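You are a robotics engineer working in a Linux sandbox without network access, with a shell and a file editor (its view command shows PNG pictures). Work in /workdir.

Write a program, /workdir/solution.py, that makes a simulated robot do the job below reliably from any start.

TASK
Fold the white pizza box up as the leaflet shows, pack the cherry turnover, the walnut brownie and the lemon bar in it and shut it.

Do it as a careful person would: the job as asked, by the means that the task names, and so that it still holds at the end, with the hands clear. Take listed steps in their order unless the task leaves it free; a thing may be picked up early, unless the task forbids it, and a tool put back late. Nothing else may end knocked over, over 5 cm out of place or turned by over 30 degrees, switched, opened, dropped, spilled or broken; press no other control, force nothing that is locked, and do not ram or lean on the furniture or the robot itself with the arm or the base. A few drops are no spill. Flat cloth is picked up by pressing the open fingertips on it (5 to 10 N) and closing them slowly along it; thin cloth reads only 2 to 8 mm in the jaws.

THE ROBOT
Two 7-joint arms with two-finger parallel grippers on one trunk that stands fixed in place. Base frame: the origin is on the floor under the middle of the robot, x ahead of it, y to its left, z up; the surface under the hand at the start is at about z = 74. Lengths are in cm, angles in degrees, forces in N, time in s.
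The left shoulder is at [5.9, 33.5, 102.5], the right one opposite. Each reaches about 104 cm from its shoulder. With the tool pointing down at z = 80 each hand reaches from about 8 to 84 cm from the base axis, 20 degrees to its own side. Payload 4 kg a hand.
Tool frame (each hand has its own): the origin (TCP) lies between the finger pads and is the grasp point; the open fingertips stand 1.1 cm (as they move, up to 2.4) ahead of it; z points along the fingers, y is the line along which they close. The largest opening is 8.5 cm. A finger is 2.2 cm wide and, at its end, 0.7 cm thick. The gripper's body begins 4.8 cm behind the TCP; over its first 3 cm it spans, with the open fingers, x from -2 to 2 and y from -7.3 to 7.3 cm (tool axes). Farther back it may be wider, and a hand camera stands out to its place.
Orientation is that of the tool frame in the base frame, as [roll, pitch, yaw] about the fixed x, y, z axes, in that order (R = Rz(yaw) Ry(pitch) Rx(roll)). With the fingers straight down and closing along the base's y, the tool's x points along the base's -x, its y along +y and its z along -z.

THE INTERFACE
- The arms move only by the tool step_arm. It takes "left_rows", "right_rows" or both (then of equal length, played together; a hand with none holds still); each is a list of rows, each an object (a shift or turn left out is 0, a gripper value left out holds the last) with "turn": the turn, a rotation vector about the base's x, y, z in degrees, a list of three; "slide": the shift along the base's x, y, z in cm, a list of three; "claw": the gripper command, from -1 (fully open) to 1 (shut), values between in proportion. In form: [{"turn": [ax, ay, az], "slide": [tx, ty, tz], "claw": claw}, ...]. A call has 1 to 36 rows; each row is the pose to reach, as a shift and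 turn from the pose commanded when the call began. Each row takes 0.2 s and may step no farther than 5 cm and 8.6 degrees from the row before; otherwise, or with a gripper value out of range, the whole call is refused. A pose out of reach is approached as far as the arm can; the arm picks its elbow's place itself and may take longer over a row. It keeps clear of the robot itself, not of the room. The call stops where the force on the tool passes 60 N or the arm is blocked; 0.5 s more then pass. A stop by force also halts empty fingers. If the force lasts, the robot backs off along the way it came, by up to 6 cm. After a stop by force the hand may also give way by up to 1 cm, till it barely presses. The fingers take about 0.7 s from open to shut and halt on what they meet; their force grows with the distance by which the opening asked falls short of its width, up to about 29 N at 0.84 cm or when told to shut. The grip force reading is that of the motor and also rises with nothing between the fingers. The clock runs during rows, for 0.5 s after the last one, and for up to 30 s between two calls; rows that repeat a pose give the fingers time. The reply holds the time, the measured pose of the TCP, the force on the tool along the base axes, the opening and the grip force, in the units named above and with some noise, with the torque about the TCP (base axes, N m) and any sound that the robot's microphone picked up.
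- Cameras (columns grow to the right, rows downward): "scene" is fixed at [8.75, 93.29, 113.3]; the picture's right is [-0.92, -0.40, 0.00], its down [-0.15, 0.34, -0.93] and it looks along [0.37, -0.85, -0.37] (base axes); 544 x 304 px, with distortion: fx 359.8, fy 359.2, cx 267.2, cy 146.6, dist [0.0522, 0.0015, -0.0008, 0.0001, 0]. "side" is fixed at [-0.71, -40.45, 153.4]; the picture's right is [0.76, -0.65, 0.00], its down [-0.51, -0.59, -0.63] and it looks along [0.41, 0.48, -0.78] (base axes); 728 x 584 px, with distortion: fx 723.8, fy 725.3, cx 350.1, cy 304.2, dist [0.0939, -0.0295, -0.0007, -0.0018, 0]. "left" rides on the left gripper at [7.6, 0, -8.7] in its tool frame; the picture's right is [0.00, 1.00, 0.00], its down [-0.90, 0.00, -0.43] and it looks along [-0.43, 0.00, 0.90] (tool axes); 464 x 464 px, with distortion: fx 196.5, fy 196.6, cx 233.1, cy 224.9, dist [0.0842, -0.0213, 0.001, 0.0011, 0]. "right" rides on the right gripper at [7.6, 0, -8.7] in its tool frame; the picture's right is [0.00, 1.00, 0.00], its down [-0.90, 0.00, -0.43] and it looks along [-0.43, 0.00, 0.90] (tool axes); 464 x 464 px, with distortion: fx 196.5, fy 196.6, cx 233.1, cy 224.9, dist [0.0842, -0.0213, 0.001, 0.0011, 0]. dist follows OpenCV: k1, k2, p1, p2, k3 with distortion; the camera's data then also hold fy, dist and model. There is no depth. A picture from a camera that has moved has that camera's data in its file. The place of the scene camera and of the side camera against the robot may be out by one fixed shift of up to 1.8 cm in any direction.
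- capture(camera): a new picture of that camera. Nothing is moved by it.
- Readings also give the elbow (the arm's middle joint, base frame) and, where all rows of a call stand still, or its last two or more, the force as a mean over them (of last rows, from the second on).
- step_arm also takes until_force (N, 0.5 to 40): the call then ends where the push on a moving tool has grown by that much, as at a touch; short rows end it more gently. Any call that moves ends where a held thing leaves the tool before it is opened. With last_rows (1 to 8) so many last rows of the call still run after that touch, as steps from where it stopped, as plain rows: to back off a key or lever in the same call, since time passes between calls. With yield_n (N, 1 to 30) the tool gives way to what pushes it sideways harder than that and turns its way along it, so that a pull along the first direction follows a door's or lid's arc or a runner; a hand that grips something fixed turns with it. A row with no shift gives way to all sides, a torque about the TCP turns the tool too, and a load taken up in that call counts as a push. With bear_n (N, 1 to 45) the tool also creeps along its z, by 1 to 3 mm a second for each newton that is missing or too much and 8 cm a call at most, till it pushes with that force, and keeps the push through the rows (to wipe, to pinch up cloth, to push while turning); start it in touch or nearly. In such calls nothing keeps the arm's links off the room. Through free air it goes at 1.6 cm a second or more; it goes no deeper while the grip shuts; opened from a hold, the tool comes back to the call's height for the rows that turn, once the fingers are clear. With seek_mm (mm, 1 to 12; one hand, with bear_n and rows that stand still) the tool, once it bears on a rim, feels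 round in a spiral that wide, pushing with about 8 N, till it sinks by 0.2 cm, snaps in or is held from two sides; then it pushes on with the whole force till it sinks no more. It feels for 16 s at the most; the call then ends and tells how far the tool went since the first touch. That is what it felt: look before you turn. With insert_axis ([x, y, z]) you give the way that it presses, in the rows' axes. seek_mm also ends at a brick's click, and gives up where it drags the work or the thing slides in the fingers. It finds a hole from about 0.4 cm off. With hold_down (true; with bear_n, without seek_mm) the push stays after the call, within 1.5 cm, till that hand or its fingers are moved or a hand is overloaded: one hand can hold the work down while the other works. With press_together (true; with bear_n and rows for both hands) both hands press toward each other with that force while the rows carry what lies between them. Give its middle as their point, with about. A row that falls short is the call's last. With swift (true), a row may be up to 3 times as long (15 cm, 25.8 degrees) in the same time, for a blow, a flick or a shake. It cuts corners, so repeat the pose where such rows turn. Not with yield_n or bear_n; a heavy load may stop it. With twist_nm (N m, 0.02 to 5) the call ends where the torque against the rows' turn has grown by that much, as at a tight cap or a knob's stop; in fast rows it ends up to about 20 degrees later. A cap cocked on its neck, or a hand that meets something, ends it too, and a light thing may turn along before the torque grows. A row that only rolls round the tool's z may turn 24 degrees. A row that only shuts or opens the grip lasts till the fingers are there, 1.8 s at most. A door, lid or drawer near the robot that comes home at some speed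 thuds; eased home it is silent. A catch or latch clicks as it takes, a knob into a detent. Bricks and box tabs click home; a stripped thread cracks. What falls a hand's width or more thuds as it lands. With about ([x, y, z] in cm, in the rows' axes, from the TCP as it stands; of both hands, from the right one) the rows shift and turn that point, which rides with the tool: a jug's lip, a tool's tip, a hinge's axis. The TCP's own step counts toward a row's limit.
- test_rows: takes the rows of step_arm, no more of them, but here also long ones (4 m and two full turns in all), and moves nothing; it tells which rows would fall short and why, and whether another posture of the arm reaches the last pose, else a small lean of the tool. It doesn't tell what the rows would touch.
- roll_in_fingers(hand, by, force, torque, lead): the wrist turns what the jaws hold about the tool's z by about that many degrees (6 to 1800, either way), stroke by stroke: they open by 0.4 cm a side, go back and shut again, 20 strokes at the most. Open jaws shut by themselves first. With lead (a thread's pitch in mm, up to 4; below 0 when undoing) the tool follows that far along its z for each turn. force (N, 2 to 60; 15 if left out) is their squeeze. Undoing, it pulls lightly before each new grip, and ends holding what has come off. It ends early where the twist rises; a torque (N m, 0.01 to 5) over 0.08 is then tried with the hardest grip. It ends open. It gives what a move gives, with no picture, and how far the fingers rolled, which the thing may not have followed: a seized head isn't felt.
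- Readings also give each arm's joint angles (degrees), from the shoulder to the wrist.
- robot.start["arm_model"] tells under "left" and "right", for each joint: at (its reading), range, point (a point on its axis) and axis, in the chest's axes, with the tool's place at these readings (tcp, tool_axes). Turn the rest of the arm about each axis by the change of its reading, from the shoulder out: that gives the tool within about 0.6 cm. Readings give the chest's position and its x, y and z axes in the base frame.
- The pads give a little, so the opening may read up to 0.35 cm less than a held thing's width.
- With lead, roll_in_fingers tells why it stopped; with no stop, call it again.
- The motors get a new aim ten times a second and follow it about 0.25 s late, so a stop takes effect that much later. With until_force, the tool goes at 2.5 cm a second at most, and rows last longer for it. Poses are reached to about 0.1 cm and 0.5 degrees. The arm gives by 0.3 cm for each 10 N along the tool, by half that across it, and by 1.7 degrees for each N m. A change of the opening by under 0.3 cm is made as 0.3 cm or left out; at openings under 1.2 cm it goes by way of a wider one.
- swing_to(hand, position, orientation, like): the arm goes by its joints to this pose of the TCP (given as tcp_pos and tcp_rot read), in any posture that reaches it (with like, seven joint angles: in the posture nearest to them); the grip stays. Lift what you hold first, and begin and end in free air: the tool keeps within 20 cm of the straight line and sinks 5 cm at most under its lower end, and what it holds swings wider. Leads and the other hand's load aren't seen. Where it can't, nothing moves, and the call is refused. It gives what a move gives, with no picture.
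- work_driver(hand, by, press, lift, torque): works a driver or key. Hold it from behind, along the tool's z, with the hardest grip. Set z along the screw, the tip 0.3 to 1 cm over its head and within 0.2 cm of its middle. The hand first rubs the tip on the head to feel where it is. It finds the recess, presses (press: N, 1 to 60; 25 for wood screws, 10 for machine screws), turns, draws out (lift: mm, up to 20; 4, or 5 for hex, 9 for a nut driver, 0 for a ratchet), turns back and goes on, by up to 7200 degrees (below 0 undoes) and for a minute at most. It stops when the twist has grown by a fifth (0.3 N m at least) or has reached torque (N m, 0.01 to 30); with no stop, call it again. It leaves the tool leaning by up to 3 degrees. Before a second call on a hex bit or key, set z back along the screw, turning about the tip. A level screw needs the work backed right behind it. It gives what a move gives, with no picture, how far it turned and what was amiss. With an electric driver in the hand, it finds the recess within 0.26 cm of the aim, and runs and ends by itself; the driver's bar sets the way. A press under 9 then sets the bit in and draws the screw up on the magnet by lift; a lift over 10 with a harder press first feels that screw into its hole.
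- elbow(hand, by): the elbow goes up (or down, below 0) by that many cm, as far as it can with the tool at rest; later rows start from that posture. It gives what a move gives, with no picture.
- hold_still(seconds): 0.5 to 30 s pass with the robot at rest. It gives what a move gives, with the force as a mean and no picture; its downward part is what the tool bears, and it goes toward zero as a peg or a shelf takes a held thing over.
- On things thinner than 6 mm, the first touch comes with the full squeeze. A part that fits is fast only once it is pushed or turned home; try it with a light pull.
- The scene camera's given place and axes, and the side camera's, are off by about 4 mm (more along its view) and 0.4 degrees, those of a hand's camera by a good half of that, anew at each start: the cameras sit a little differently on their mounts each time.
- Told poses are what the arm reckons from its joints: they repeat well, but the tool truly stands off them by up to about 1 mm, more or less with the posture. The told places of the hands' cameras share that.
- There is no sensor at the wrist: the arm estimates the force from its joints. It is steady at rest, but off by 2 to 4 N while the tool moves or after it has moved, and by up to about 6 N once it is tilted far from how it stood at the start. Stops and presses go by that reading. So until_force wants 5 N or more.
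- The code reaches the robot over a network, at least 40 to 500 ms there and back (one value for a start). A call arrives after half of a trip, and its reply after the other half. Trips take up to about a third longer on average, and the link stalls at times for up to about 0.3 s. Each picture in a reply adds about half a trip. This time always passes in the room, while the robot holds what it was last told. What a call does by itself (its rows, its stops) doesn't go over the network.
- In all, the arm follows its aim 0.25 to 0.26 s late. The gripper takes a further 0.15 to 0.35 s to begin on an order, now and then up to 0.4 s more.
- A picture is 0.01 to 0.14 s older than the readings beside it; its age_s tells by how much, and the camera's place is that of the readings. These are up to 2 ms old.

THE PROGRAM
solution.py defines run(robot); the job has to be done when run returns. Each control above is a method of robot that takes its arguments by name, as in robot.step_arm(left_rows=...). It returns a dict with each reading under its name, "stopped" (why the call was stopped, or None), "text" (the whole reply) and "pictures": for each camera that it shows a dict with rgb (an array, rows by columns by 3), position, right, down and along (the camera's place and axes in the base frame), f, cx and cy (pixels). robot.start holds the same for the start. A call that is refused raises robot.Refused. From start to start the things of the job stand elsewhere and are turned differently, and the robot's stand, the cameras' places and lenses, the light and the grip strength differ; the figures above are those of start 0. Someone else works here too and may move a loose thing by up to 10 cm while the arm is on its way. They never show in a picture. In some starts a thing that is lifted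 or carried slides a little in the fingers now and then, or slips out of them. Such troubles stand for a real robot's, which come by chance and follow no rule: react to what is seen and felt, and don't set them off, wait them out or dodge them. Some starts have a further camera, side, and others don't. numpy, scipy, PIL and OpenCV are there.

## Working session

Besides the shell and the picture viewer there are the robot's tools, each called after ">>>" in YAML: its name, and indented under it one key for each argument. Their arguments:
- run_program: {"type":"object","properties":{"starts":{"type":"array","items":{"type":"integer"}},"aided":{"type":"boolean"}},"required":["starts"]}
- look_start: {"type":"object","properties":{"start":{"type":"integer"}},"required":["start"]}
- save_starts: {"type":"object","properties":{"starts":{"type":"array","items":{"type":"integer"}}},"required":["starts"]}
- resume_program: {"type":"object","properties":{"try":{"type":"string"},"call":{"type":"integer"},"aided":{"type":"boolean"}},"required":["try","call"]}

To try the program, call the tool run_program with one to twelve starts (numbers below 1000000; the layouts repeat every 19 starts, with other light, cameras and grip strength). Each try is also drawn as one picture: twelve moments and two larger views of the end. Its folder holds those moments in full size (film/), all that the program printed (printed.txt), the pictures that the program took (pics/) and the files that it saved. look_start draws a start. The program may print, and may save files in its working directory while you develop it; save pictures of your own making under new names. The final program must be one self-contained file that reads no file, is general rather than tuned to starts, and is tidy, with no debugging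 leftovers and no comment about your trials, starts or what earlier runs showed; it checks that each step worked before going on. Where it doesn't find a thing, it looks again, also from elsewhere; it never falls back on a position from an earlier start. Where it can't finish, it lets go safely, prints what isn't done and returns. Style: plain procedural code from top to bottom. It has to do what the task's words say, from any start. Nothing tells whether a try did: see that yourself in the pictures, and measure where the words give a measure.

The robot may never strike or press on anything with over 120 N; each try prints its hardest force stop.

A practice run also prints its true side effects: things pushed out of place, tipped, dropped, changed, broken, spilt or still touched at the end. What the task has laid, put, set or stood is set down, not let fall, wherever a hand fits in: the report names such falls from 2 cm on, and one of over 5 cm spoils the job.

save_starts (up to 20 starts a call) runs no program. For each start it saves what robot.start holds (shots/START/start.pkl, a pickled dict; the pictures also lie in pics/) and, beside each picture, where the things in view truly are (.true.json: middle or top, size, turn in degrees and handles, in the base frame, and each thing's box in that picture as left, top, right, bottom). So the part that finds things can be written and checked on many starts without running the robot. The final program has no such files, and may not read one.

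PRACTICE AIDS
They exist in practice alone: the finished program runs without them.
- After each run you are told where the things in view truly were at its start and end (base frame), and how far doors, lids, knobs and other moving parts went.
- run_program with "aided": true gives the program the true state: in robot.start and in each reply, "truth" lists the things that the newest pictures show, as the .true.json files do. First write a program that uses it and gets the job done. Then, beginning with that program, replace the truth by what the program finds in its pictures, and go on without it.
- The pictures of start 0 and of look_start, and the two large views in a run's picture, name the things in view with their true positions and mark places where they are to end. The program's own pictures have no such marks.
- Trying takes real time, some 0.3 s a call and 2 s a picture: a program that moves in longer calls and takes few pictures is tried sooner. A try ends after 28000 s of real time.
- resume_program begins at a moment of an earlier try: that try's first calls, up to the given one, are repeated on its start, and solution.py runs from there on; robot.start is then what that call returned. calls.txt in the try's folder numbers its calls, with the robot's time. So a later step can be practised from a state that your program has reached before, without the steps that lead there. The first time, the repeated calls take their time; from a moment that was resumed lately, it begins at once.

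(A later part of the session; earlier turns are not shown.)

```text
truly, parts that move: white pizza box left back ear turns from 90 (shut) to 0 (open) degrees: 0 at the start, -27.9 to 160.1 on the way, 95 at the end; white pizza box back wall turns from 90 (shut) to 0 (open) degrees: -0 at the start, -0.5 to 90.6 on the way, 89.3 at the end; white pizza box left side turns from 90 (shut) to 0 (open) degrees: 0 at the start, 0 to 146.7 on the way, 89.7 at the end; white pizza box left lid wing turns from 90 (shut) to 0 (open) degrees: 0 at the start, 0 to 149.7 on the way, 89.4 at the end; white pizza box left front ear turns from 90 (shut) to 0 (open) degrees: -0 at the start, -27.9 to 138.4 on the way, 89.6 at the end; white pizza box lid turns from 90 (shut) to 0 (open) degrees: 0 at the start, -0.7 to 92.8 on the way, 92.7 at the end; white pizza box inner wall turns from 90 (shut) to 0 (open) degrees: 0 at the start, 0 to 119.9 on the way, 92 at the end; white pizza box right back ear turns from 90 (shut) to 0 (open) degrees: 0 at the start, -27.9 to 157.4 on the way, 92.3 at the end
!! While folding the near wing: the near wing does not stand. t=723

start 103: the program ran to its end; ended at 1377 s after 470 calls; force stops 0; side effects: none; picture: runs/043_start103/film.png
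truly, at the start (base frame, cm): white pizza box middle [45.9, 19.8, 74.1], turned 3.0 degrees; cherry turnover middle [38.0, -10.9, 75.0], turned 78.0 degrees; white pizza box inside top [45.9, 20.0, 74.3], turned 3.0 degrees; walnut brownie middle [53.4, -29.7, 74.9], turned -81.0 degrees; lemon bar middle [59.6, -14.4, 75.0], turned 163.0 degrees; white pizza box right back ear middle [56.8, 32.5, 74.1], turned to 0.0 degrees (shut 90.0, open 0.0); white pizza box right side middle [57.4, 20.5, 74.1], turned to 0.0 degrees (shut 90.0, open 0.0); box leaflet middle [77.1, 21.3, 87.3], turned -79.0 degrees; white pizza box back wall middle [45.2, 31.9, 74.1], turned to -0.0 degrees (shut 90.0, open 0.0); white pizza box right lid wing middle [55.2, 44.3, 74.1], turned to 0.0 degrees (shut 90.0, open 0.0); white pizza box lid middle [44.6, 43.4, 74.1], turned to 0.0 degrees (shut 90.0, open 0.0); white pizza box right front ear middle [58.1, 8.2, 74.1], turned to -0.0 degrees (shut 90.0, open 0.0); white pizza box left back ear middle [33.7, 31.2, 74.1], turned to 0.0 degrees (shut 90.0, open 0.0); white pizza box front wall middle [46.6, 7.8, 74.1], turned to -0.0 degrees (shut 90.0, open 0.0); white pizza box left side middle [34.3, 19.2, 74.1], turned to 0.0 degrees (shut 90.0, open 0.0); white pizza box left lid wing middle [34.0, 43.2, 74.1], turned to 0.0 degrees (shut 90.0, open 0.0)
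truly, at the end (base frame, cm): white pizza box middle [46.1, 8.8, 74.1], turned 0.0 degrees; cherry turnover middle [45.9, 4.6, 75.3], turned -1.0 degrees; white pizza box inside top [46.1, 9.0, 74.3], turned 0.0 degrees; walnut brownie middle [49.5, 12.0, 75.2], turned -91.0 degrees; lemon bar middle [42.7, 12.2, 75.3], turned 89.0 degrees; white pizza box wall top middle [46.0, -0.6, 78.9], turned to 91.8 degrees (shut 90.0, open 0.0); white pizza box lid middle [46.1, 9.5, 78.9], turned to 92.6 degrees (shut 90.0, open 0.0); white pizza box lid flap middle [46.0, 0.2, 76.8], turned to 87.2 degrees (shut 90.0, open 0.0); white pizza box inner wall middle [46.0, -0.2, 76.6], turned to 87.4 degrees (shut 90.0, open 0.0); white pizza box front wall middle [46.0, -0.9, 76.6], turned to 89.4 degrees (shut 90.0, open 0.0); white pizza box right lid wing middle [54.9, 9.1, 77.0], turned to 88.2 degrees (shut 90.0, open 0.0); white pizza box left lid wing middle [37.3, 9.2, 77.0], turned to 87.8 degrees (shut 90.0, open 0.0); white pizza box right side middle [55.2, 8.7, 76.6], turned to 90.0 degrees (shut 90.0, open 0.0); white pizza box left side middle [36.9, 8.9, 76.6], turned to 89.7 degrees (shut 90.0, open 0.0); white pizza box back wall middle [46.2, 18.5, 76.6], turned to 87.9 degrees (shut 90.0, open 0.0); white pizza box right back ear middle [52.6, 17.9, 76.5], turned to 94.0 degrees (shut 90.0, open 0.0)
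truly, parts that move: white pizza box right back ear turns from 90 (shut) to 0 (open) degrees: 0 at the start, -52.2 to 159.9 on the way, 94 at the end; white pizza box right side turns from 90 (shut) to 0 (open) degrees: 0 at the start, 0 to 152.7 on the way, 90 at the end; white pizza box back wall turns from 90 (shut) to 0 (open) degrees: -0 at the start, -0.2 to 90.7 on the way, 87.9 at the end; white pizza box right lid wing turns from 90 (shut) to 0 (open) degrees: 0 at the start, 0 to 147.7 on the way, 88.2 at the end; white pizza box lid turns from 90 (shut) to 0 (open) degrees: 0 at the start, -0.7 to 93 on the way, 92.6 at the end; white pizza box right front ear turns from 90 (shut) to 0 (open) degrees: -0 at the start, -52.3 to 140.2 on the way, 89.6 at the end; white pizza box left back ear turns from 90 (shut) to 0 (open) degrees: 0 at the start, -27.9 to 159.4 on the way, 94.7 at the end; white pizza box front wall turns from 90 (shut) to 0 (open) degrees: -0 at the start, -0 to 91.1 on the way, 89.4 at the end

start 104: the program ran to its end; ended at 1117 s after 429 calls; force stops 0; side effects: none; picture: runs/043_start104/film.png
truly, at the start (base frame, cm): white pizza box middle [52.4, 17.1, 74.1], turned 15.0 degrees; cherry turnover middle [66.7, -23.5, 75.0], turned -1.0 degrees; white pizza box inside top [52.4, 17.3, 74.3], turned 15.0 degrees; walnut brownie middle [46.2, -25.2, 74.9], turned 27.0 degrees; lemon bar middle [66.5, -32.0, 75.0], turned -47.0 degrees; white pizza box front wall middle [55.6, 5.5, 74.1], turned to -0.0 degrees (shut 90.0, open 0.0); white pizza box wall top middle [56.3, 2.8, 74.1], turned to -0.0 degrees (shut 90.0, open 0.0); white pizza box left side middle [41.2, 14.1, 74.1], turned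 to 0.0 degrees (shut 90.0, open 0.0); white pizza box inner wall middle [57.0, 0.2, 74.1], turned to 0.0 degrees (shut 90.0, open 0.0); white pizza box right side middle [63.6, 20.1, 74.1], turned to 0.0 degrees (shut 90.0, open 0.0); white pizza box left front ear middle [44.4, 2.3, 74.1], turned to -0.0 degrees (shut 90.0, open 0.0); white pizza box right front ear middle [66.8, 8.3, 74.1], turned to -0.0 degrees (shut 90.0, open 0.0); white pizza box back wall middle [49.3, 28.8, 74.1], turned to -0.0 degrees (shut 90.0, open 0.0); white pizza box left back ear middle [38.1, 25.7, 74.1], turned to 0.0 degrees (shut 90.0, open 0.0); white pizza box right back ear middle [60.4, 31.7, 74.1], turned to 0.0 degrees (shut 90.0, open 0.0); white pizza box lid middle [46.3, 40.0, 74.1], turned to -0.0 degrees (shut 90.0, open 0.0)
truly, at the end (base frame, cm): white pizza box middle [48.9, 8.0, 74.1], turned 3.0 degrees; cherry turnover middle [49.1, 4.3, 75.3], turned 3.0 degrees; white pizza box inside top [48.9, 8.2, 74.3], turned 3.0 degrees; walnut brownie middle [52.1, 11.7, 75.2], turned 94.0 degrees; lemon bar middle [45.3, 11.5, 75.3], turned -86.0 degrees; white pizza box wall top middle [49.4, -1.3, 78.9], turned to 90.8 degrees (shut 90.0, open 0.0); white pizza box lid middle [48.9, 8.6, 78.6], turned to 92.4 degrees (shut 90.0, open 0.0); white pizza box inner wall middle [49.4, -0.9, 76.6], turned to 88.4 degrees (shut 90.0, open 0.0); white pizza box front wall middle [49.4, -1.6, 76.6], turned to 89.4 degrees (shut 90.0, open 0.0); white pizza box lid flap middle [49.3, -0.6, 76.3], turned to 87.8 degrees (shut 90.0, open 0.0); white pizza box left lid wing middle [40.1, 7.8, 76.7], turned to 88.0 degrees (shut 90.0, open 0.0); white pizza box right lid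 wing middle [57.6, 8.8, 76.7], turned to 87.8 degrees (shut 90.0, open 0.0); white pizza box left side middle [39.8, 7.6, 76.6], turned to 90.0 degrees (shut 90.0, open 0.0); white pizza box right side middle [58.0, 8.5, 76.6], turned to 90.0 degrees (shut 90.0, open 0.0); white pizza box back wall middle [48.4, 17.7, 76.6], turned to 89.7 degrees (shut 90.0, open 0.0); white pizza box right back ear middle [54.9, 17.4, 76.5], turned to 95.1 degrees (shut 90.0, open 0.0)
truly, parts that move: white pizza box front wall turns from 90 (shut) to 0 (open) degrees: -0 at the start, -0 to 90.7 on the way, 89.4 at the end; white pizza box wall top turns from 90 (shut) to 0 (open) degrees: -0 at the start, -0 to 97.7 on the way, 90.8 at the end; white pizza box left side turns from 90 (shut) to 0 (open) degrees: 0 at the start, 0 to 148 on the way, 90 at the end; white pizza box inner wall turns from 90 (shut) to 0 (open) degrees: 0 at the start, 0 to 109.8 on the way, 88.4 at the end; white pizza box right side turns from 90 (shut) to 0 (open) degrees: 0 at the start, 0 to 155 on the way, 90 at the end; white pizza box left front ear turns from 90 (shut) to 0 (open) degrees: -0 at the start, -34 to 142.4 on the way, 89.6 at the end; white pizza box right front ear turns from 90 (shut) to 0 (open) degrees: -0 at the start, -60 to 140.8 on the way, 89.6 at the end; white pizza box back wall turns from 90 (shut) to 0 (open) degrees: -0 at the start, -0.2 to 90.7 on the way, 89.7 at the end

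start 105: the program ran to its end; ended at 1221 s after 463 calls; force stops 0; side effects: none; picture: runs/043_start105/film.png
truly, at the start (base frame, cm): white pizza box middle [48.9, 23.5, 74.1], turned 20.0 degrees; cherry turnover middle [55.4, -8.5, 75.0], turned 44.0 degrees; white pizza box inside top [48.8, 23.7, 74.3], turned 20.0 degrees; walnut brownie middle [39.4, -4.0, 74.9], turned 51.0 degrees; lemon bar middle [67.2, -7.5, 75.0], turned 76.0 degrees; white pizza box left front ear middle [42.1, 8.1, 74.1], turned to -0.0 degrees (shut 90.0, open 0.0); white pizza box back wall middle [44.8, 34.9, 74.1], turned to -0.0 degrees (shut 90.0, open 0.0); white pizza box left side middle [38.0, 19.7, 74.1], turned to 0.0 degrees (shut 90.0, open 0.0); white pizza box right side middle [59.7, 27.4, 74.1], turned to 0.0 degrees (shut 90.0, open 0.0); white pizza box inner wall middle [54.7, 7.1, 74.1], turned to 0.0 degrees (shut 90.0, open 0.0); white pizza box front wall middle [52.9, 12.2, 74.1], turned to -0.0 degrees (shut 90.0, open 0.0); white pizza box wall top middle [53.8, 9.6, 74.1], turned to -0.0 degrees (shut 90.0, open 0.0); white pizza box left back ear middle [33.9, 31.0, 74.1], turned to 0.0 degrees (shut 90.0, open 0.0); white pizza box right back ear middle [55.7, 38.7, 74.1], turned to 0.0 degrees (shut 90.0, open 0.0); white pizza box right front ear middle [63.8, 15.9, 74.1], turned to -0.0 degrees (shut 90.0, open 0.0); white pizza box lid middle [40.9, 45.8, 74.1], turned to 0.0 degrees (shut 90.0, open 0.0)
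truly, at the end (base frame, cm): white pizza box middle [45.9, 8.1, 74.1], turned 1.0 degrees; cherry turnover middle [45.8, 4.1, 75.3], turned 1.0 degrees; white pizza box inside top [45.9, 8.3, 74.3], turned 1.0 degrees; walnut brownie middle [49.2, 11.5, 75.2], turned 91.0 degrees; lemon bar middle [42.5, 11.4, 75.3], turned 91.0 degrees; white pizza box wall top middle [46.1, -1.3, 79.0], turned to 88.8 degrees (shut 90.0, open 0.0); white pizza box lid middle [45.9, 8.6, 78.6], turned to 91.6 degrees (shut 90.0, open 0.0); white pizza box inner wall middle [46.1, -0.9, 76.6], turned to 90.3 degrees (shut 90.0, open 0.0); white pizza box front wall middle [46.1, -1.6, 76.6], turned to 89.4 degrees (shut 90.0, open 0.0); white pizza box lid flap middle [46.1, -0.5, 76.3], turned to 88.7 degrees (shut 90.0, open 0.0); white pizza box right lid wing middle [54.7, 8.4, 76.7], turned to 88.0 degrees (shut 90.0, open 0.0); white pizza box left lid wing middle [37.2, 8.2, 76.7], turned to 87.8 degrees (shut 90.0, open 0.0); white pizza box right side middle [55.1, 8.2, 76.6], turned to 89.5 degrees (shut 90.0, open 0.0); white pizza box left side middle [36.8, 8.0, 76.6], turned to 89.6 degrees (shut 90.0, open 0.0); white pizza box back wall middle [45.8, 17.7, 76.6], turned to 90.5 degrees (shut 90.0, open 0.0); white pizza box left back ear middle [39.3, 17.1, 76.6], turned to 93.7 degrees (shut 90.0, open 0.0)
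truly, parts that move: white pizza box left front ear turns from 90 (shut) to 0 (open) degrees: -0 at the start, -27.9 to 138.4 on the way, 89.6 at the end; white pizza box back wall turns from 90 (shut) to 0 (open) degrees: -0 at the start, -0.6 to 90.6 on the way, 90.5 at the end; white pizza box left side turns from 90 (shut) to 0 (open) degrees: 0 at the start, 0 to 146.5 on the way, 89.6 at the end; white pizza box right side turns from 90 (shut) to 0 (open) degrees: 0 at the start, 0 to 146.7 on the way, 89.5 at the end; white pizza box inner wall turns from 90 (shut) to 0 (open) degrees: 0 at the start, 0 to 121.8 on the way, 90.3 at the end; white pizza box front wall turns from 90 (shut) to 0 (open) degrees: -0 at the start, -0 to 91.5 on the way, 89.4 at the end; white pizza box wall top turns from 90 (shut) to 0 (open) degrees: -0 at the start, -0 to 92.6 on the way, 88.8 at the end; white pizza box left back ear turns from 90 (shut) to 0 (open) degrees: 0 at the start, -27.9 to 158.8 on the way, 93.7 at the end

start 106: the program ran to its end; ended at 1382 s after 496 calls; force stops 0; side effects: none; picture: runs/043_start106/film.png
truly, at the start (base frame, cm): white pizza box middle [42.0, 21.1, 74.1], turned 12.0 degrees; cherry turnover middle [41.9, -18.9, 75.0], turned 76.0 degrees; white pizza box inside top [42.0, 21.3, 74.3], turned 12.0 degrees; walnut brownie middle [57.5, -11.7, 74.9], turned -32.0 degrees; lemon bar middle [56.5, -0.6, 75.0], turned -59.0 degrees; white pizza box right side middle [53.3, 23.4, 74.1], turned to 0.0 degrees (shut 90.0, open 0.0); white pizza box right back ear middle [50.9, 35.2, 74.1], turned to 0.0 degrees (shut 90.0, open 0.0); white pizza box right front ear middle [55.8, 11.4, 74.1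], turned to -0.0 degrees (shut 90.0, open 0.0); white pizza box back wall middle [39.6, 32.9, 74.1], turned to -0.0 degrees (shut 90.0, open 0.0); box leaflet middle [75.9, 21.9, 87.3], turned -84.0 degrees; white pizza box front wall middle [44.4, 9.3, 74.1], turned to -0.0 degrees (shut 90.0, open 0.0); white pizza box wall top middle [45.0, 6.6, 74.1], turned to -0.0 degrees (shut 90.0, open 0.0); white pizza box left side middle [30.7, 18.8, 74.1], turned to 0.0 degrees (shut 90.0, open 0.0); white pizza box inner wall middle [45.5, 4.0, 74.1], turned to 0.0 degrees (shut 90.0, open 0.0); white pizza box left back ear middle [28.3, 30.6, 74.1], turned to 0.0 degrees (shut 90.0, open 0.0); white pizza box left front ear middle [33.2, 6.8, 74.1], turned to -0.0 degrees (shut 90.0, open 0.0)
truly, at the end (base frame, cm): white pizza box middle [46.0, 7.7, 74.1], turned 0.0 degrees; cherry turnover middle [45.6, 3.7, 75.3], turned -1.0 degrees; white pizza box inside top [46.0, 7.9, 74.3], turned 0.0 degrees; walnut brownie middle [49.3, 10.9, 75.2], turned -90.0 degrees; lemon bar middle [42.5, 11.2, 75.3], turned -91.0 degrees; white pizza box wall top middle [45.9, -1.7, 78.9], turned to 90.7 degrees (shut 90.0, open 0.0); white pizza box lid middle [46.0, 8.2, 78.6], turned to 92.5 degrees (shut 90.0, open 0.0); white pizza box inner wall middle [45.9, -1.3, 76.6], turned to 88.4 degrees (shut 90.0, open 0.0); white pizza box front wall middle [45.9, -2.0, 76.6], turned to 89.4 degrees (shut 90.0, open 0.0); white pizza box lid flap middle [45.9, -0.9, 76.3], turned to 87.6 degrees (shut 90.0, open 0.0); white pizza box left lid wing middle [37.2, 8.0, 76.7], turned to 87.8 degrees (shut 90.0, open 0.0); white pizza box right lid wing middle [54.7, 7.9, 76.7],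 turned to 87.9 degrees (shut 90.0, open 0.0); white pizza box right side middle [55.1, 7.6, 76.6], turned to 90.1 degrees (shut 90.0, open 0.0); white pizza box left side middle [36.8, 7.7, 76.6], turned to 89.7 degrees (shut 90.0, open 0.0); white pizza box back wall middle [46.0, 17.4, 76.6], turned to 89.5 degrees (shut 90.0, open 0.0); white pizza box right back ear middle [52.5, 16.7, 76.5], turned to 95.1 degrees (shut 90.0, open 0.0)
truly, parts that move: white pizza box right side turns from 90 (shut) to 0 (open) degrees: 0 at the start, 0 to 152.9 on the way, 90.1 at the end; white pizza box right back ear turns from 90 (shut) to 0 (open) degrees: 0 at the start, -53.1 to 160 on the way, 95.1 at the end; white pizza box right front ear turns from 90 (shut) to 0 (open) degrees: -0 at the start, -53.2 to 140.3 on the way, 89.6 at the end; white pizza box back wall turns from 90 (shut) to 0 (open) degrees: -0 at the start, -0.8 to 90.7 on the way, 89.5 at the end; white pizza box front wall turns from 90 (shut) to 0 (open) degrees: -0 at the start, -0 to 90.7 on the way, 89.4 at the end; white pizza box wall top turns from 90 (shut) to 0 (open) degrees: -0 at the start, -0 to 98.3 on the way, 90.7 at the end; white pizza box left side turns from 90 (shut) to 0 (open) degrees: 0 at the start, 0 to 151.3 on the way, 89.7 at the end; white pizza box inner wall turns from 90 (shut) to 0 (open) degrees: 0 at the start, 0 to 110.6 on the way, 88.4 at the end

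start 107: the program ran to its end; ended at 1173 s after 474 calls; force stops 0; side effects: none; picture: runs/043_start107/film.png
truly, at the start (base frame, cm): white pizza box middle [39.3, 22.3, 74.1], turned -4.0 degrees; cherry turnover middle [40.2, -22.5, 75.0], turned -134.0 degrees; white pizza box inside top [39.3, 22.4, 74.3], turned -4.0 degrees; walnut brownie middle [39.1, -6.6, 74.9], turned -120.0 degrees; lemon bar middle [61.2, -10.9, 75.0], turned 160.0 degrees; white pizza box right back ear middle [51.6, 33.5, 74.1], turned to 0.0 degrees (shut 90.0, open 0.0); white pizza box right side middle [50.8, 21.5, 74.1], turned to 0.0 degrees (shut 90.0, open 0.0); white pizza box back wall middle [40.1, 34.3, 74.1], turned to -0.0 degrees (shut 90.0, open 0.0); white pizza box right lid wing middle [51.4, 45.5, 74.1], turned to 0.0 degrees (shut 90.0, open 0.0); white pizza box lid middle [40.8, 45.8, 74.1], turned to 0.0 degrees (shut 90.0, open 0.0); white pizza box right front ear middle [50.0, 9.3, 74.1], turned to -0.0 degrees (shut 90.0, open 0.0); box leaflet middle [76.1, 20.9, 87.3], turned -96.0 degrees; white pizza box front wall middle [38.5, 10.2, 74.1], turned to -0.0 degrees (shut 90.0, open 0.0); white pizza box left back ear middle [28.5, 35.0, 74.1], turned to 0.0 degrees (shut 90.0, open 0.0); white pizza box left side middle [27.7, 23.0, 74.1], turned to 0.0 degrees (shut 90.0, open 0.0); white pizza box wall top middle [38.3, 7.5, 74.1], turned to -0.0 degrees (shut 90.0, open 0.0)
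truly, at the end (base frame, cm): white pizza box middle [45.8, 11.0, 74.1], turned 0.0 degrees; cherry turnover middle [45.8, 6.9, 75.3], turned -179.0 degrees; white pizza box inside top [45.8, 11.1, 74.3], turned 0.0 degrees; walnut brownie middle [49.2, 14.3, 75.2], turned -89.0 degrees; lemon bar middle [42.4, 14.4, 75.3], turned 91.0 degrees; white pizza box wall top middle [45.9, 1.6, 78.9], turned to 90.6 degrees (shut 90.0, open 0.0); white pizza box lid middle [45.8, 11.6, 79.0], turned to 91.8 degrees (shut 90.0, open 0.0); white pizza box lid flap middle [45.9, 2.4, 77.0], turned to 87.9 degrees (shut 90.0, open 0.0); white pizza box inner wall middle [45.9, 2.0, 76.6], turned to 88.6 degrees (shut 90.0, open 0.0); white pizza box front wall middle [45.9, 1.3, 76.6], turned to 89.4 degrees (shut 90.0, open 0.0); white pizza box left lid wing middle [37.1, 11.2, 77.1], turned to 87.9 degrees (shut 90.0, open 0.0); white pizza box right lid wing middle [54.6, 11.4, 77.1], turned to 87.9 degrees (shut 90.0, open 0.0); white pizza box left side middle [36.7, 10.9, 76.6], turned to 90.2 degrees (shut 90.0, open 0.0); white pizza box right side middle [55.0, 11.0, 76.6], turned to 89.8 degrees (shut 90.0, open 0.0); white pizza box back wall middle [45.8, 20.7, 76.6], turned to 88.0 degrees (shut 90.0, open 0.0); white pizza box left back ear middle [39.3, 20.0, 76.5], turned to 94.7 degrees (shut 90.0, open 0.0)
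truly, parts that move: white pizza box right back ear turns from 90 (shut) to 0 (open) degrees: 0 at the start, -29.4 to 157.9 on the way, 93.4 at the end; white pizza box right side turns from 90 (shut) to 0 (open) degrees: 0 at the start, 0 to 147 on the way, 89.8 at the end; white pizza box back wall turns from 90 (shut) to 0 (open) degrees: -0 at the start, -0.5 to 90.6 on the way, 88 at the end; white pizza box right lid wing turns from 90 (shut) to 0 (open) degrees: 0 at the start, 0 to 147 on the way, 87.9 at the end; white pizza box lid turns from 90 (shut) to 0 (open) degrees: 0 at the start, -0.7 to 92.2 on the way, 91.8 at the end; white pizza box right front ear turns from 90 (shut) to 0 (open) degrees: -0 at the start, -29.4 to 138.6 on the way, 89.6 at the end; white pizza box front wall turns from 90 (shut) to 0 (open) degrees: -0 at the start, -0 to 90.9 on the way, 89.4 at the end; white pizza box left back ear turns from 90 (shut) to 0 (open) degrees: 0 at the start, -51 to 161.2 on the way, 94.7 at the end

start 108: the program ran to its end; ended at 1345 s after 460 calls; force stops 0; side effects: none; picture: runs/043_start108/film.png
truly, at the start (base frame, cm): white pizza box middle [59.7, 16.2, 74.1], turned -4.0 degrees; cherry turnover middle [47.0, -12.2, 75.0], turned 15.0 degrees; white pizza box inside top [59.7, 16.4, 74.3], turned -4.0 degrees; walnut brownie middle [39.8, -2.2, 74.9], turned -112.0 degrees; lemon bar middle [66.3, -22.1, 75.0], turned 66.0 degrees; white pizza box left back ear middle [49.0, 29.0, 74.1], turned to 0.0 degrees (shut 90.0, open 0.0); white pizza box inner wall middle [58.6, -1.2, 74.1], turned to 0.0 degrees (shut 90.0, open 0.0); white pizza box left side middle [48.2, 17.0, 74.1], turned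 to 0.0 degrees (shut 90.0, open 0.0); white pizza box wall top middle [58.8, 1.5, 74.1], turned to -0.0 degrees (shut 90.0, open 0.0); white pizza box back wall middle [60.5, 28.3, 74.1], turned to -0.0 degrees (shut 90.0, open 0.0); white pizza box left lid wing middle [50.7, 40.8, 74.1], turned to 0.0 degrees (shut 90.0, open 0.0); white pizza box left front ear middle [47.4, 4.8, 74.1], turned to -0.0 degrees (shut 90.0, open 0.0); white pizza box front wall middle [58.9, 4.2, 74.1], turned to -0.0 degrees (shut 90.0, open 0.0); white pizza box lid middle [61.3, 39.8, 74.1], turned to 0.0 degrees (shut 90.0, open 0.0); white pizza box right front ear middle [70.5, 3.3, 74.1], turned to -0.0 degrees (shut 90.0, open 0.0); white pizza box right back ear middle [72.0, 27.5, 74.1], turned to 0.0 degrees (shut 90.0, open 0.0)
truly, at the end (base frame, cm): white pizza box middle [45.8, 8.0, 74.1], turned 1.0 degrees; cherry turnover middle [46.0, 4.0, 75.3], turned 2.0 degrees; white pizza box inside top [45.8, 8.2, 74.3], turned 1.0 degrees; walnut brownie middle [49.0, 11.4, 75.2], turned -88.0 degrees; lemon bar middle [42.2, 11.4, 75.3], turned 91.0 degrees; white pizza box wall top middle [46.0, -1.3, 79.0], turned to 90.0 degrees (shut 90.0, open 0.0); white pizza box lid middle [45.8, 8.7, 79.0], turned to 91.9 degrees (shut 90.0, open 0.0); white pizza box lid flap middle [46.0, -0.5, 77.1], turned to 87.7 degrees (shut 90.0, open 0.0); white pizza box inner wall middle [46.0, -0.9, 76.6], turned to 89.1 degrees (shut 90.0, open 0.0); white pizza box front wall middle [46.0, -1.6, 76.6], turned to 89.4 degrees (shut 90.0, open 0.0); white pizza box left lid wing middle [37.1, 8.2, 77.1], turned to 88.8 degrees (shut 90.0, open 0.0); white pizza box right lid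 wing middle [54.6, 8.6, 77.1], turned to 87.9 degrees (shut 90.0, open 0.0); white pizza box left side middle [36.7, 7.8, 76.6], turned to 89.6 degrees (shut 90.0, open 0.0); white pizza box right side middle [55.0, 8.2, 76.6], turned to 89.6 degrees (shut 90.0, open 0.0); white pizza box back wall middle [45.6, 17.8, 76.6], turned to 87.8 degrees (shut 90.0, open 0.0); white pizza box left back ear middle [39.1, 17.1, 76.6], turned to 92.7 degrees (shut 90.0, open 0.0)
truly, parts that move: white pizza box left back ear turns from 90 (shut) to 0 (open) degrees: 0 at the start, -27.9 to 157.7 on the way, 92.7 at the end; white pizza box inner wall turns from 90 (shut) to 0 (open) degrees: 0 at the start, 0 to 120.7 on the way, 89.1 at the end; white pizza box left side turns from 90 (shut) to 0 (open) degrees: 0 at the start, 0 to 146.6 on the way, 89.6 at the end; white pizza box wall top turns from 90 (shut) to 0 (open) degrees: -0 at the start, -0 to 95 on the way, 90 at the end; white pizza box back wall turns from 90 (shut) to 0 (open) degrees: -0 at the start, -1.1 to 90.6 on the way, 87.8 at the end; white pizza box left lid wing turns from 90 (shut) to 0 (open) degrees: 0 at the start, 0 to 148.8 on the way, 88.8 at the end; white pizza box left front ear turns from 90 (shut) to 0 (open) degrees: -0 at the start, -27.9 to 138.6 on the way, 89.6 at the end; white pizza box front wall turns from 90 (shut) to 0 (open) degrees: -0 at the start, -0 to 92.1 on the way, 89.4 at the end

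start 109: the program ran to its end; ended at 1101 s after 437 calls; force stops 0; side effects: none; picture: runs/043_start109/film.png
truly, at the start (base frame, cm): white pizza box middle [51.4, 12.1, 74.1], turned 10.0 degrees; cherry turnover middle [36.0, -24.5, 75.0], turned -105.0 degrees; white pizza box inside top [51.3, 12.2, 74.3], turned 10.0 degrees; walnut brownie middle [44.1, -21.7, 74.9], turned 64.0 degrees; lemon bar middle [63.5, -20.5, 75.0], turned -20.0 degrees; white pizza box left side middle [40.0, 10.0, 74.1], turned to 0.0 degrees (shut 90.0, open 0.0); white pizza box left front ear middle [42.2, -2.0, 74.1], turned to -0.0 degrees (shut 90.0, open 0.0); white pizza box front wall middle [53.5, 0.2, 74.1], turned to -0.0 degrees (shut 90.0, open 0.0); white pizza box left back ear middle [37.9, 21.8, 74.1], turned to 0.0 degrees (shut 90.0, open 0.0); white pizza box back wall middle [49.2, 24.0, 74.1], turned to -0.0 degrees (shut 90.0, open 0.0); white pizza box inner wall middle [54.5, -5.2, 74.1], turned to 0.0 degrees (shut 90.0, open 0.0); white pizza box wall top middle [54.0, -2.5, 74.1], turned to -0.0 degrees (shut 90.0, open 0.0); white pizza box right side middle [62.7, 14.1, 74.1], turned to 0.0 degrees (shut 90.0, open 0.0); white pizza box right front ear middle [64.9, 2.1, 74.1], turned to -0.0 degrees (shut 90.0, open 0.0); white pizza box right back ear middle [60.6, 25.9, 74.1], turned to 0.0 degrees (shut 90.0, open 0.0); white pizza box left lid wing middle [36.7, 33.8, 74.1], turned to 0.0 degrees (shut 90.0, open 0.0)
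truly, at the end (base frame, cm): white pizza box middle [47.3, 7.4, 74.1], turned -1.0 degrees; cherry turnover middle [47.0, 3.6, 75.3], turned 179.0 degrees; white pizza box inside top [47.3, 7.5, 74.3], turned -1.0 degrees; walnut brownie middle [50.7, 10.8, 75.2], turned 89.0 degrees; lemon bar middle [43.9, 11.0, 75.3], turned -91.0 degrees; white pizza box wall top middle [47.2, -2.0, 78.9], turned to 90.6 degrees (shut 90.0, open 0.0); white pizza box lid middle [47.3, 8.0, 79.1], turned to 91.4 degrees (shut 90.0, open 0.0); white pizza box lid flap middle [47.2, -1.2, 77.2], turned to 88.2 degrees (shut 90.0, open 0.0); white pizza box inner wall middle [47.2, -1.6, 76.6], turned to 88.5 degrees (shut 90.0, open 0.0); white pizza box front wall middle [47.2, -2.3, 76.6], turned to 89.4 degrees (shut 90.0, open 0.0); white pizza box left lid wing middle [38.5, 7.8, 77.2], turned to 88.0 degrees (shut 90.0, open 0.0); white pizza box right lid wing middle [56.1, 7.6, 77.2], turned to 87.9 degrees (shut 90.0, open 0.0); white pizza box left side middle [38.1, 7.5, 76.6], turned to 89.7 degrees (shut 90.0, open 0.0); white pizza box right side middle [56.4, 7.2, 76.6], turned to 90.1 degrees (shut 90.0, open 0.0); white pizza box back wall middle [47.4, 17.1, 76.6], turned to 87.8 degrees (shut 90.0, open 0.0); white pizza box left back ear middle [41.0, 16.6, 76.6], turned to 93.6 degrees (shut 90.0, open 0.0)
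truly, parts that move: white pizza box left side turns from 90 (shut) to 0 (open) degrees: 0 at the start, 0 to 146.7 on the way, 89.7 at the end; white pizza box left front ear turns from 90 (shut) to 0 (open) degrees: -0 at the start, -28 to 138.5 on the way, 89.6 at the end; white pizza box front wall turns from 90 (shut) to 0 (open) degrees: -0 at the start, -0 to 90.8 on the way, 89.4 at the end; white pizza box left back ear turns from 90 (shut) to 0 (open) degrees: 0 at the start, -27.9 to 157.8 on the way, 93.6 at the end; white pizza box back wall turns from 90 (shut) to 0 (open) degrees: -0 at the start, -0.2 to 90.6 on the way, 87.8 at the end; white pizza box inner wall turns from 90 (shut) to 0 (open) degrees: 0 at the start, 0 to 109 on the way, 88.5 at the end; white pizza box wall top turns from 90 (shut) to 0 (open) degrees: -0 at the start, -0 to 97.8 on the way, 90.6 at the end; white pizza box right side turns from 90 (shut) to 0 (open) degrees: 0 at the start, 0 to 153.1 on the way, 90.1 at the end

start 110: the program ran to its end; ended at 1174 s after 485 calls; force stops 0; side effects: none; picture: runs/043_start110/film.png
truly, at the start (base frame, cm): white pizza box middle [41.2, 18.2, 74.1], turned 3.0 degrees; cherry turnover middle [46.7, -14.7, 75.0], turned 89.0 degrees; white pizza box inside top [41.1, 18.4, 74.3], turned 3.0 degrees; walnut brownie middle [56.2, -25.7, 74.9], turned 160.0 degrees; lemon bar middle [59.6, -14.2, 75.0], turned 112.0 degrees; white pizza box right side middle [52.7, 18.8, 74.1], turned to 0.0 degrees (shut 90.0, open 0.0); white pizza box right back ear middle [52.0, 30.8, 74.1], turned to 0.0 degrees (shut 90.0, open 0.0); white pizza box back wall middle [40.5, 30.3, 74.1], turned to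 -0.0 degrees (shut 90.0, open 0.0); white pizza box right front ear middle [53.4, 6.6, 74.1], turned to -0.0 degrees (shut 90.0, open 0.0); white pizza box front wall middle [41.8, 6.1, 74.1], turned to -0.0 degrees (shut 90.0, open 0.0); box leaflet middle [76.8, 27.9, 87.3], turned -86.0 degrees; white pizza box wall top middle [42.0, 3.4, 74.1], turned to -0.0 degrees (shut 90.0, open 0.0); white pizza box left side middle [29.6, 17.5, 74.1], turned to 0.0 degrees (shut 90.0, open 0.0); white pizza box right lid wing middle [50.4, 42.7, 74.1], turned to 0.0 degrees (shut 90.0, open 0.0); white pizza box inner wall middle [42.2, 0.7, 74.1], turned to 0.0 degrees (shut 90.0, open 0.0); white pizza box left back ear middle [29.0, 29.5, 74.1], turned to 0.0 degrees (shut 90.0, open 0.0)
truly, at the end (base frame, cm): white pizza box middle [47.3, 7.7, 74.1], turned -1.0 degrees; cherry turnover middle [47.1, 3.7, 75.3], turned -2.0 degrees; white pizza box inside top [47.3, 7.9, 74.3], turned -1.0 degrees; walnut brownie middle [50.8, 10.8, 75.2], turned 88.0 degrees; lemon bar middle [44.1, 11.2, 75.3], turned 88.0 degrees; white pizza box wall top middle [47.1, -1.7, 78.9], turned to 91.1 degrees (shut 90.0, open 0.0); white pizza box lid middle [47.3, 8.2, 78.6], turned to 91.9 degrees (shut 90.0, open 0.0); white pizza box inner wall middle [47.1, -1.3, 76.6], turned to 88.1 degrees (shut 90.0, open 0.0); white pizza box front wall middle [47.1, -2.0, 76.6], turned to 89.4 degrees (shut 90.0, open 0.0); white pizza box lid flap middle [47.1, -0.9, 76.3], turned to 88.3 degrees (shut 90.0, open 0.0); white pizza box right lid wing middle [56.1, 7.7, 76.7], turned to 87.9 degrees (shut 90.0, open 0.0); white pizza box left lid wing middle [38.5, 8.1, 76.7], turned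 to 87.9 degrees (shut 90.0, open 0.0); white pizza box right side middle [56.4, 7.5, 76.6], turned to 90.1 degrees (shut 90.0, open 0.0); white pizza box left side middle [38.2, 7.9, 76.6], turned to 90.1 degrees (shut 90.0, open 0.0); white pizza box back wall middle [47.5, 17.3, 76.6], turned to 90.2 degrees (shut 90.0, open 0.0); white pizza box left back ear middle [41.1, 16.9, 76.5], turned to 94.9 degrees (shut 90.0, open 0.0)
truly, parts that move: white pizza box right side turns from 90 (shut) to 0 (open) degrees: 0 at the start, 0 to 151.3 on the way, 90.1 at the end; white pizza box right back ear turns from 90 (shut) to 0 (open) degrees: 0 at the start, -47.2 to 159.6 on the way, 93.9 at the end; white pizza box back wall turns from 90 (shut) to 0 (open) degrees: -0 at the start, -0.7 to 90.7 on the way, 90.2 at the end; white pizza box right front ear turns from 90 (shut) to 0 (open) degrees: -0 at the start, -47.2 to 140.2 on the way, 89.6 at the end; white pizza box front wall turns from 90 (shut) to 0 (open) degrees: -0 at the start, -0 to 90.8 on the way, 89.4 at the end; white pizza box wall top turns from 90 (shut) to 0 (open) degrees: -0 at the start, -0 to 98.2 on the way, 91.1 at the end; white pizza box left side turns from 90 (shut) to 0 (open) degrees: 0 at the start, 0 to 150.8 on the way, 90.1 at the end; white pizza box right lid wing turns from 90 (shut) to 0 (open) degrees: 0 at the start, 0 to 145.8 on the way, 87.9 at the end
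!! While packing the cherry turnover: the cherry turnover has slipped out of the fingers. t=842

start 111: the program ran to its end; ended at 1237 s after 438 calls; force stops 0; side effects: none; picture: runs/043_start111/film.png
truly, at the start (base frame, cm): white pizza box middle [44.9, 13.5, 74.1], turned 0.0 degrees; cherry turnover middle [43.9, -27.5, 75.0], turned 160.0 degrees; white pizza box inside top [44.9, 13.7, 74.3], turned 0.0 degrees; walnut brownie middle [62.3, -9.3, 74.9], turned 40.0 degrees; lemon bar middle [64.5, -24.0, 75.0], turned -130.0 degrees; white pizza box front wall middle [45.0, 1.5, 74.1], turned to -0.0 degrees (shut 90.0, open 0.0); white pizza box inner wall middle [45.1, -4.0, 74.1], turned to 0.0 degrees (shut 90.0, open 0.0); white pizza box left side middle [33.4, 13.5, 74.1], turned to 0.0 degrees (shut 90.0, open 0.0); white pizza box right side middle [56.5, 13.6, 74.1], turned to 0.0 degrees (shut 90.0, open 0.0); white pizza box wall top middle [45.0, -1.3, 74.1], turned to -0.0 degrees (shut 90.0, open 0.0); white pizza box back wall middle [44.9, 25.6, 74.1], turned to -0.0 degrees (shut 90.0, open 0.0); white pizza box left front ear middle [33.5, 1.2, 74.1], turned to -0.0 degrees (shut 90.0, open 0.0); white pizza box right front ear middle [56.6, 1.4, 74.1], turned to -0.0 degrees (shut 90.0, open 0.0); white pizza box left back ear middle [33.3, 25.5, 74.1], turned to 0.0 degrees (shut 90.0, open 0.0); white pizza box right back ear middle [56.4, 25.6, 74.1], turned to 0.0 degrees (shut 90.0, open 0.0); white pizza box lid middle [44.8, 37.2, 74.1], turned to 0.0 degrees (shut 90.0, open 0.0)
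truly, at the end (base frame, cm): white pizza box middle [46.8, 10.6, 74.1], turned -1.0 degrees; cherry turnover middle [46.8, 6.7, 75.3], turned 179.0 degrees; white pizza box inside top [46.8, 10.8, 74.3], turned -1.0 degrees; walnut brownie middle [50.3, 14.0, 75.2], turned 89.0 degrees; lemon bar middle [43.5, 14.2, 75.3], turned -91.0 degrees; white pizza box wall top middle [46.7, 1.3, 78.9], turned to 91.4 degrees (shut 90.0, open 0.0); white pizza box lid middle [46.8, 11.1, 78.6], turned to 92.5 degrees (shut 90.0, open 0.0); white pizza box inner wall middle [46.7, 1.6, 76.6], turned to 87.8 degrees (shut 90.0, open 0.0); white pizza box front wall middle [46.7, 0.9, 76.6], turned to 89.4 degrees (shut 90.0, open 0.0); white pizza box lid flap middle [46.7, 2.0, 76.3], turned to 87.6 degrees (shut 90.0, open 0.0); white pizza box left lid wing middle [38.1, 11.0, 76.7], turned to 88.1 degrees (shut 90.0, open 0.0); white pizza box right lid wing middle [55.6, 10.7, 76.7], turned to 87.8 degrees (shut 90.0, open 0.0); white pizza box left side middle [37.7, 10.7, 76.6], turned to 90.2 degrees (shut 90.0, open 0.0); white pizza box right side middle [56.0, 10.5, 76.6], turned to 89.8 degrees (shut 90.0, open 0.0); white pizza box back wall middle [47.0, 20.3, 76.6], turned to 89.6 degrees (shut 90.0, open 0.0); white pizza box right back ear middle [53.4, 19.6, 76.6], turned to 94.2 degrees (shut 90.0, open 0.0)
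truly, parts that move: white pizza box front wall turns from 90 (shut) to 0 (open) degrees: -0 at the start, -0 to 90.9 on the way, 89.4 at the end; white pizza box inner wall turns from 90 (shut) to 0 (open) degrees: 0 at the start, 0 to 109.5 on the way, 87.8 at the end; white pizza box left side turns from 90 (shut) to 0 (open) degrees: 0 at the start, 0 to 151.6 on the way, 90.2 at the end; white pizza box right side turns from 90 (shut) to 0 (open) degrees: 0 at the start, 0 to 146.7 on the way, 89.8 at the end; white pizza box wall top turns from 90 (shut) to 0 (open) degrees: -0 at the start, -0 to 98.1 on the way, 91.4 at the end; white pizza box back wall turns from 90 (shut) to 0 (open) degrees: -0 at the start, -0.8 to 90.6 on the way, 89.6 at the end; white pizza box left front ear turns from 90 (shut) to 0 (open) degrees: -0 at the start, -48.4 to 140.5 on the way, 89.6 at the end; white pizza box right front ear turns from 90 (shut) to 0 (open) degrees: -0 at the start, -27.9 to 138.8 on the way, 89.6 at the end
```

```bash
cd /workdir; sed -n '/== 8 /,/== 9 /p' runs/043_start102/log.txt | cut -c1-230; echo; sed -n '/== 10 /,/== 11 /p' runs/043_start110/log.txt | cut -c1-230; grep -h 'STOP\|out of reach\|look failed\|thud' runs/043_*/log.txt | cut -c1-150 | sed 's/t=[0-9]*//; s/row [0-9]*//; s/ L \[.*//' | sort | uniq -c; cat runs/043_start110/printed.txt | head
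```

```text
== 8 folding the near wing t=632.4
   place None edge 36.5
   look r t=649 [48.75  8.95  0.19] err [-0.05  0.15 -0.05] moved 0.5 88/0.87 IW=89 LBE=95 LS=90 RBE=93 RLW=86 RS=89 WT=90
   press r [ 0.1  1.  25.6] [0.72 0.65 2.82] [ 2.51 24.49  0.32]
   look l t=667 [48.75  8.87  0.18] err [0.05 0.07 0.18] moved 0.1 64/0.94 IW=89 LBE=95 LS=90 RBE=93 RLW=86 RS=89 WT=90
   lift [ 1.   35.97  0.2   0.91] held 0.80
   creases -> {'near wing': 35} IW=90 LBE=95 LLW=8 LS=90 RBE=93 RLW=86 RS=89 WT=90
!! While folding the near wing: the near wing does not stand. t=723 ['fold_near_wing', 'fold_panel']
   peek t=723 [48.9, 8.8, 74.2] 0.0 IW=90 LBE=95 LLW=8 LS=90 RBE=93 RLW=86 RS=89 WT=90 []
   place None edge 36.5
   look r t=747 [48.92  8.91 -0.12] err [ 0.02  0.11 -0.12] moved 0.3 93/0.84,94/0.85,93/0.84 IW=90 LBE=95 LLW=8 LS=90 RBE=93 RLW=86 RS=89 WT=90
   press r [ 0.   1.4 21.8] [0.63 0.79 2.82] [ 2.5  24.47  0.32]
   creases -> {'near wing': 0} IW=90 LBE=95 LLW=8 LS=90 RBE=93 RLW=86 RS=89 WT=90
   look l t=762 [48.84  8.81 -0.74] err [-0.06  0.01 -0.74] moved 0.2 69/0.84,70/0.85,70/0.85 IW=90 LBE=95 LLW=8 LS=90 RBE=93 RLW=86 RS=89 WT=90
   lift [ 1.   35.97  0.12  0.6 ] held 0.41
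== 9 folding the flap t=822.2

== 10 packing the cherry turnover t=802.7
   look r t=809 [47.1   7.79 -0.63] err [-0.1   0.09 -0.63] moved 0.3 125/1.00 FW=89 IW=86 LBE=95 LFE=90 LS=90 LF=80 RBE=94 RFE=90 RS=90 WT=93
   inside None [('c', [46.7, -14.7, 75.0], 89.0, 0), ('w', [56.2, -25.7, 74.9], 160.0, 0), ('l', [59.6, -14.2, 75.0], 112.0, 0)]
   place None edge 26.0
   see cherry turnover [ 46.57 -14.61  88.9 ] true ([46.7, -14.7, 75.0], 89.0, 0) ['34/1.00', '34/1.00']
   see cherry turnover [ 46.57 -14.63  88.85] true ([46.7, -14.7, 75.0], 89.0, 0) ['33/0.97', '33/0.97']
   see cherry turnover [ 46.58 -14.55  88.83] true ([46.7, -14.7, 75.0], 89.0, 0) ['33/0.97', '30/0.88']
   >> t=829 STOP stopped in row 6 (right hand): the held thing left the tool; the commanded pose is now the measured one L [1.0, -0.9, 0.4] R [-0.8, 0.4, -0.7]
   >> t=831 STOP stopped in row 1 (right hand): the held thing left the tool; the commanded pose is now the measured one L [0.9, -0.9, 0.1] R [-0.3, 0.1, -1.1]
   grip reads 3.67 37.5 N True
   >> t=833 STOP stopped in row 3 (right hand): the held thing left the tool; the commanded pose is now the measured one L [0.8, -0.9, 0.4] R [-1.0, -0.7, -1.5]
   grip reads 3.92 2.0 N True
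   grip reads 3.60 0.0 N False
!! While packing the cherry turnover: the cherry turnover has slipped out of the fingers. t=842 ['<lambda>', 'pack', 'move_pastry']
   peek t=842 [47.2, 7.7, 74.2] 0.0 FW=89 IW=86 LBE=95 LFE=90 LS=90 LF=80 RBE=94 RFE=90 RS=90 WT=93 []
   grip reads 3.60 0.0 N False
   look r t=863 [47.16  7.77 -0.7 ] err [-0.04  0.07 -0.7 ] moved 0.1 123/1.00 FW=89 IW=86 LBE=95 LFE=90 LS=90 LF=80 RBE=94 RFE=90 RS=90 WT=93
   inside None [('c', [46.5, -14.7, 75.0], 89.0, 0), ('w', [56.2, -25.7, 74.9], 160.0, 0), ('l', [59.6, -14.2, 75.0], 112.0, 0)]
   place None edge 26.0
   see cherry turnover [ 46.4  -14.59  88.13] true ([46.5, -14.7, 75.0], 89.0, 0) ['34/1.00', '34/1.00']
   see cherry turnover [ 46.36 -14.64  88.03] true ([46.5, -14.7, 75.0], 89.0, 0) ['33/0.97', '33/0.97']
   see cherry turnover [ 46.39 -14.66  88.47] true ([46.5, -14.7, 75.0], 89.0, 0) ['33/0.97', '33/0.97']
   grip reads 3.80 5.0 N True
   grip reads 3.80 4.9 N True
   look r t=903 [47.21  7.74 -0.74] err [ 0.01  0.04 -0.74] moved 0.1 124/1.00 FW=89 IW=86 LBE=95 LFE=90 LS=90 LF=80 RBE=94 RFE=90 RS=90 WT=93
   inside (array([ -0.05,  -3.7 , 180.  ]), array([8.9, 3.8])) [('c', [47.1, 3.8, 75.3], -1.0, 0), ('w', [56.2, -25.7, 74.9], 160.0, 0), ('l', [59.6, -14.2, 75.0], 112.0, 0)]
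== 11 packing the walnut brownie t=904.8
      1    >>  STOP stopped in  (left hand): the held thing left the tool; the commanded pose is now the measured one
     10    >>  STOP stopped in  (right hand): the held thing left the tool; the commanded pose is now the measured one
!! While packing the cherry turnover: the cherry turnover has slipped out of the fingers. t=842
```

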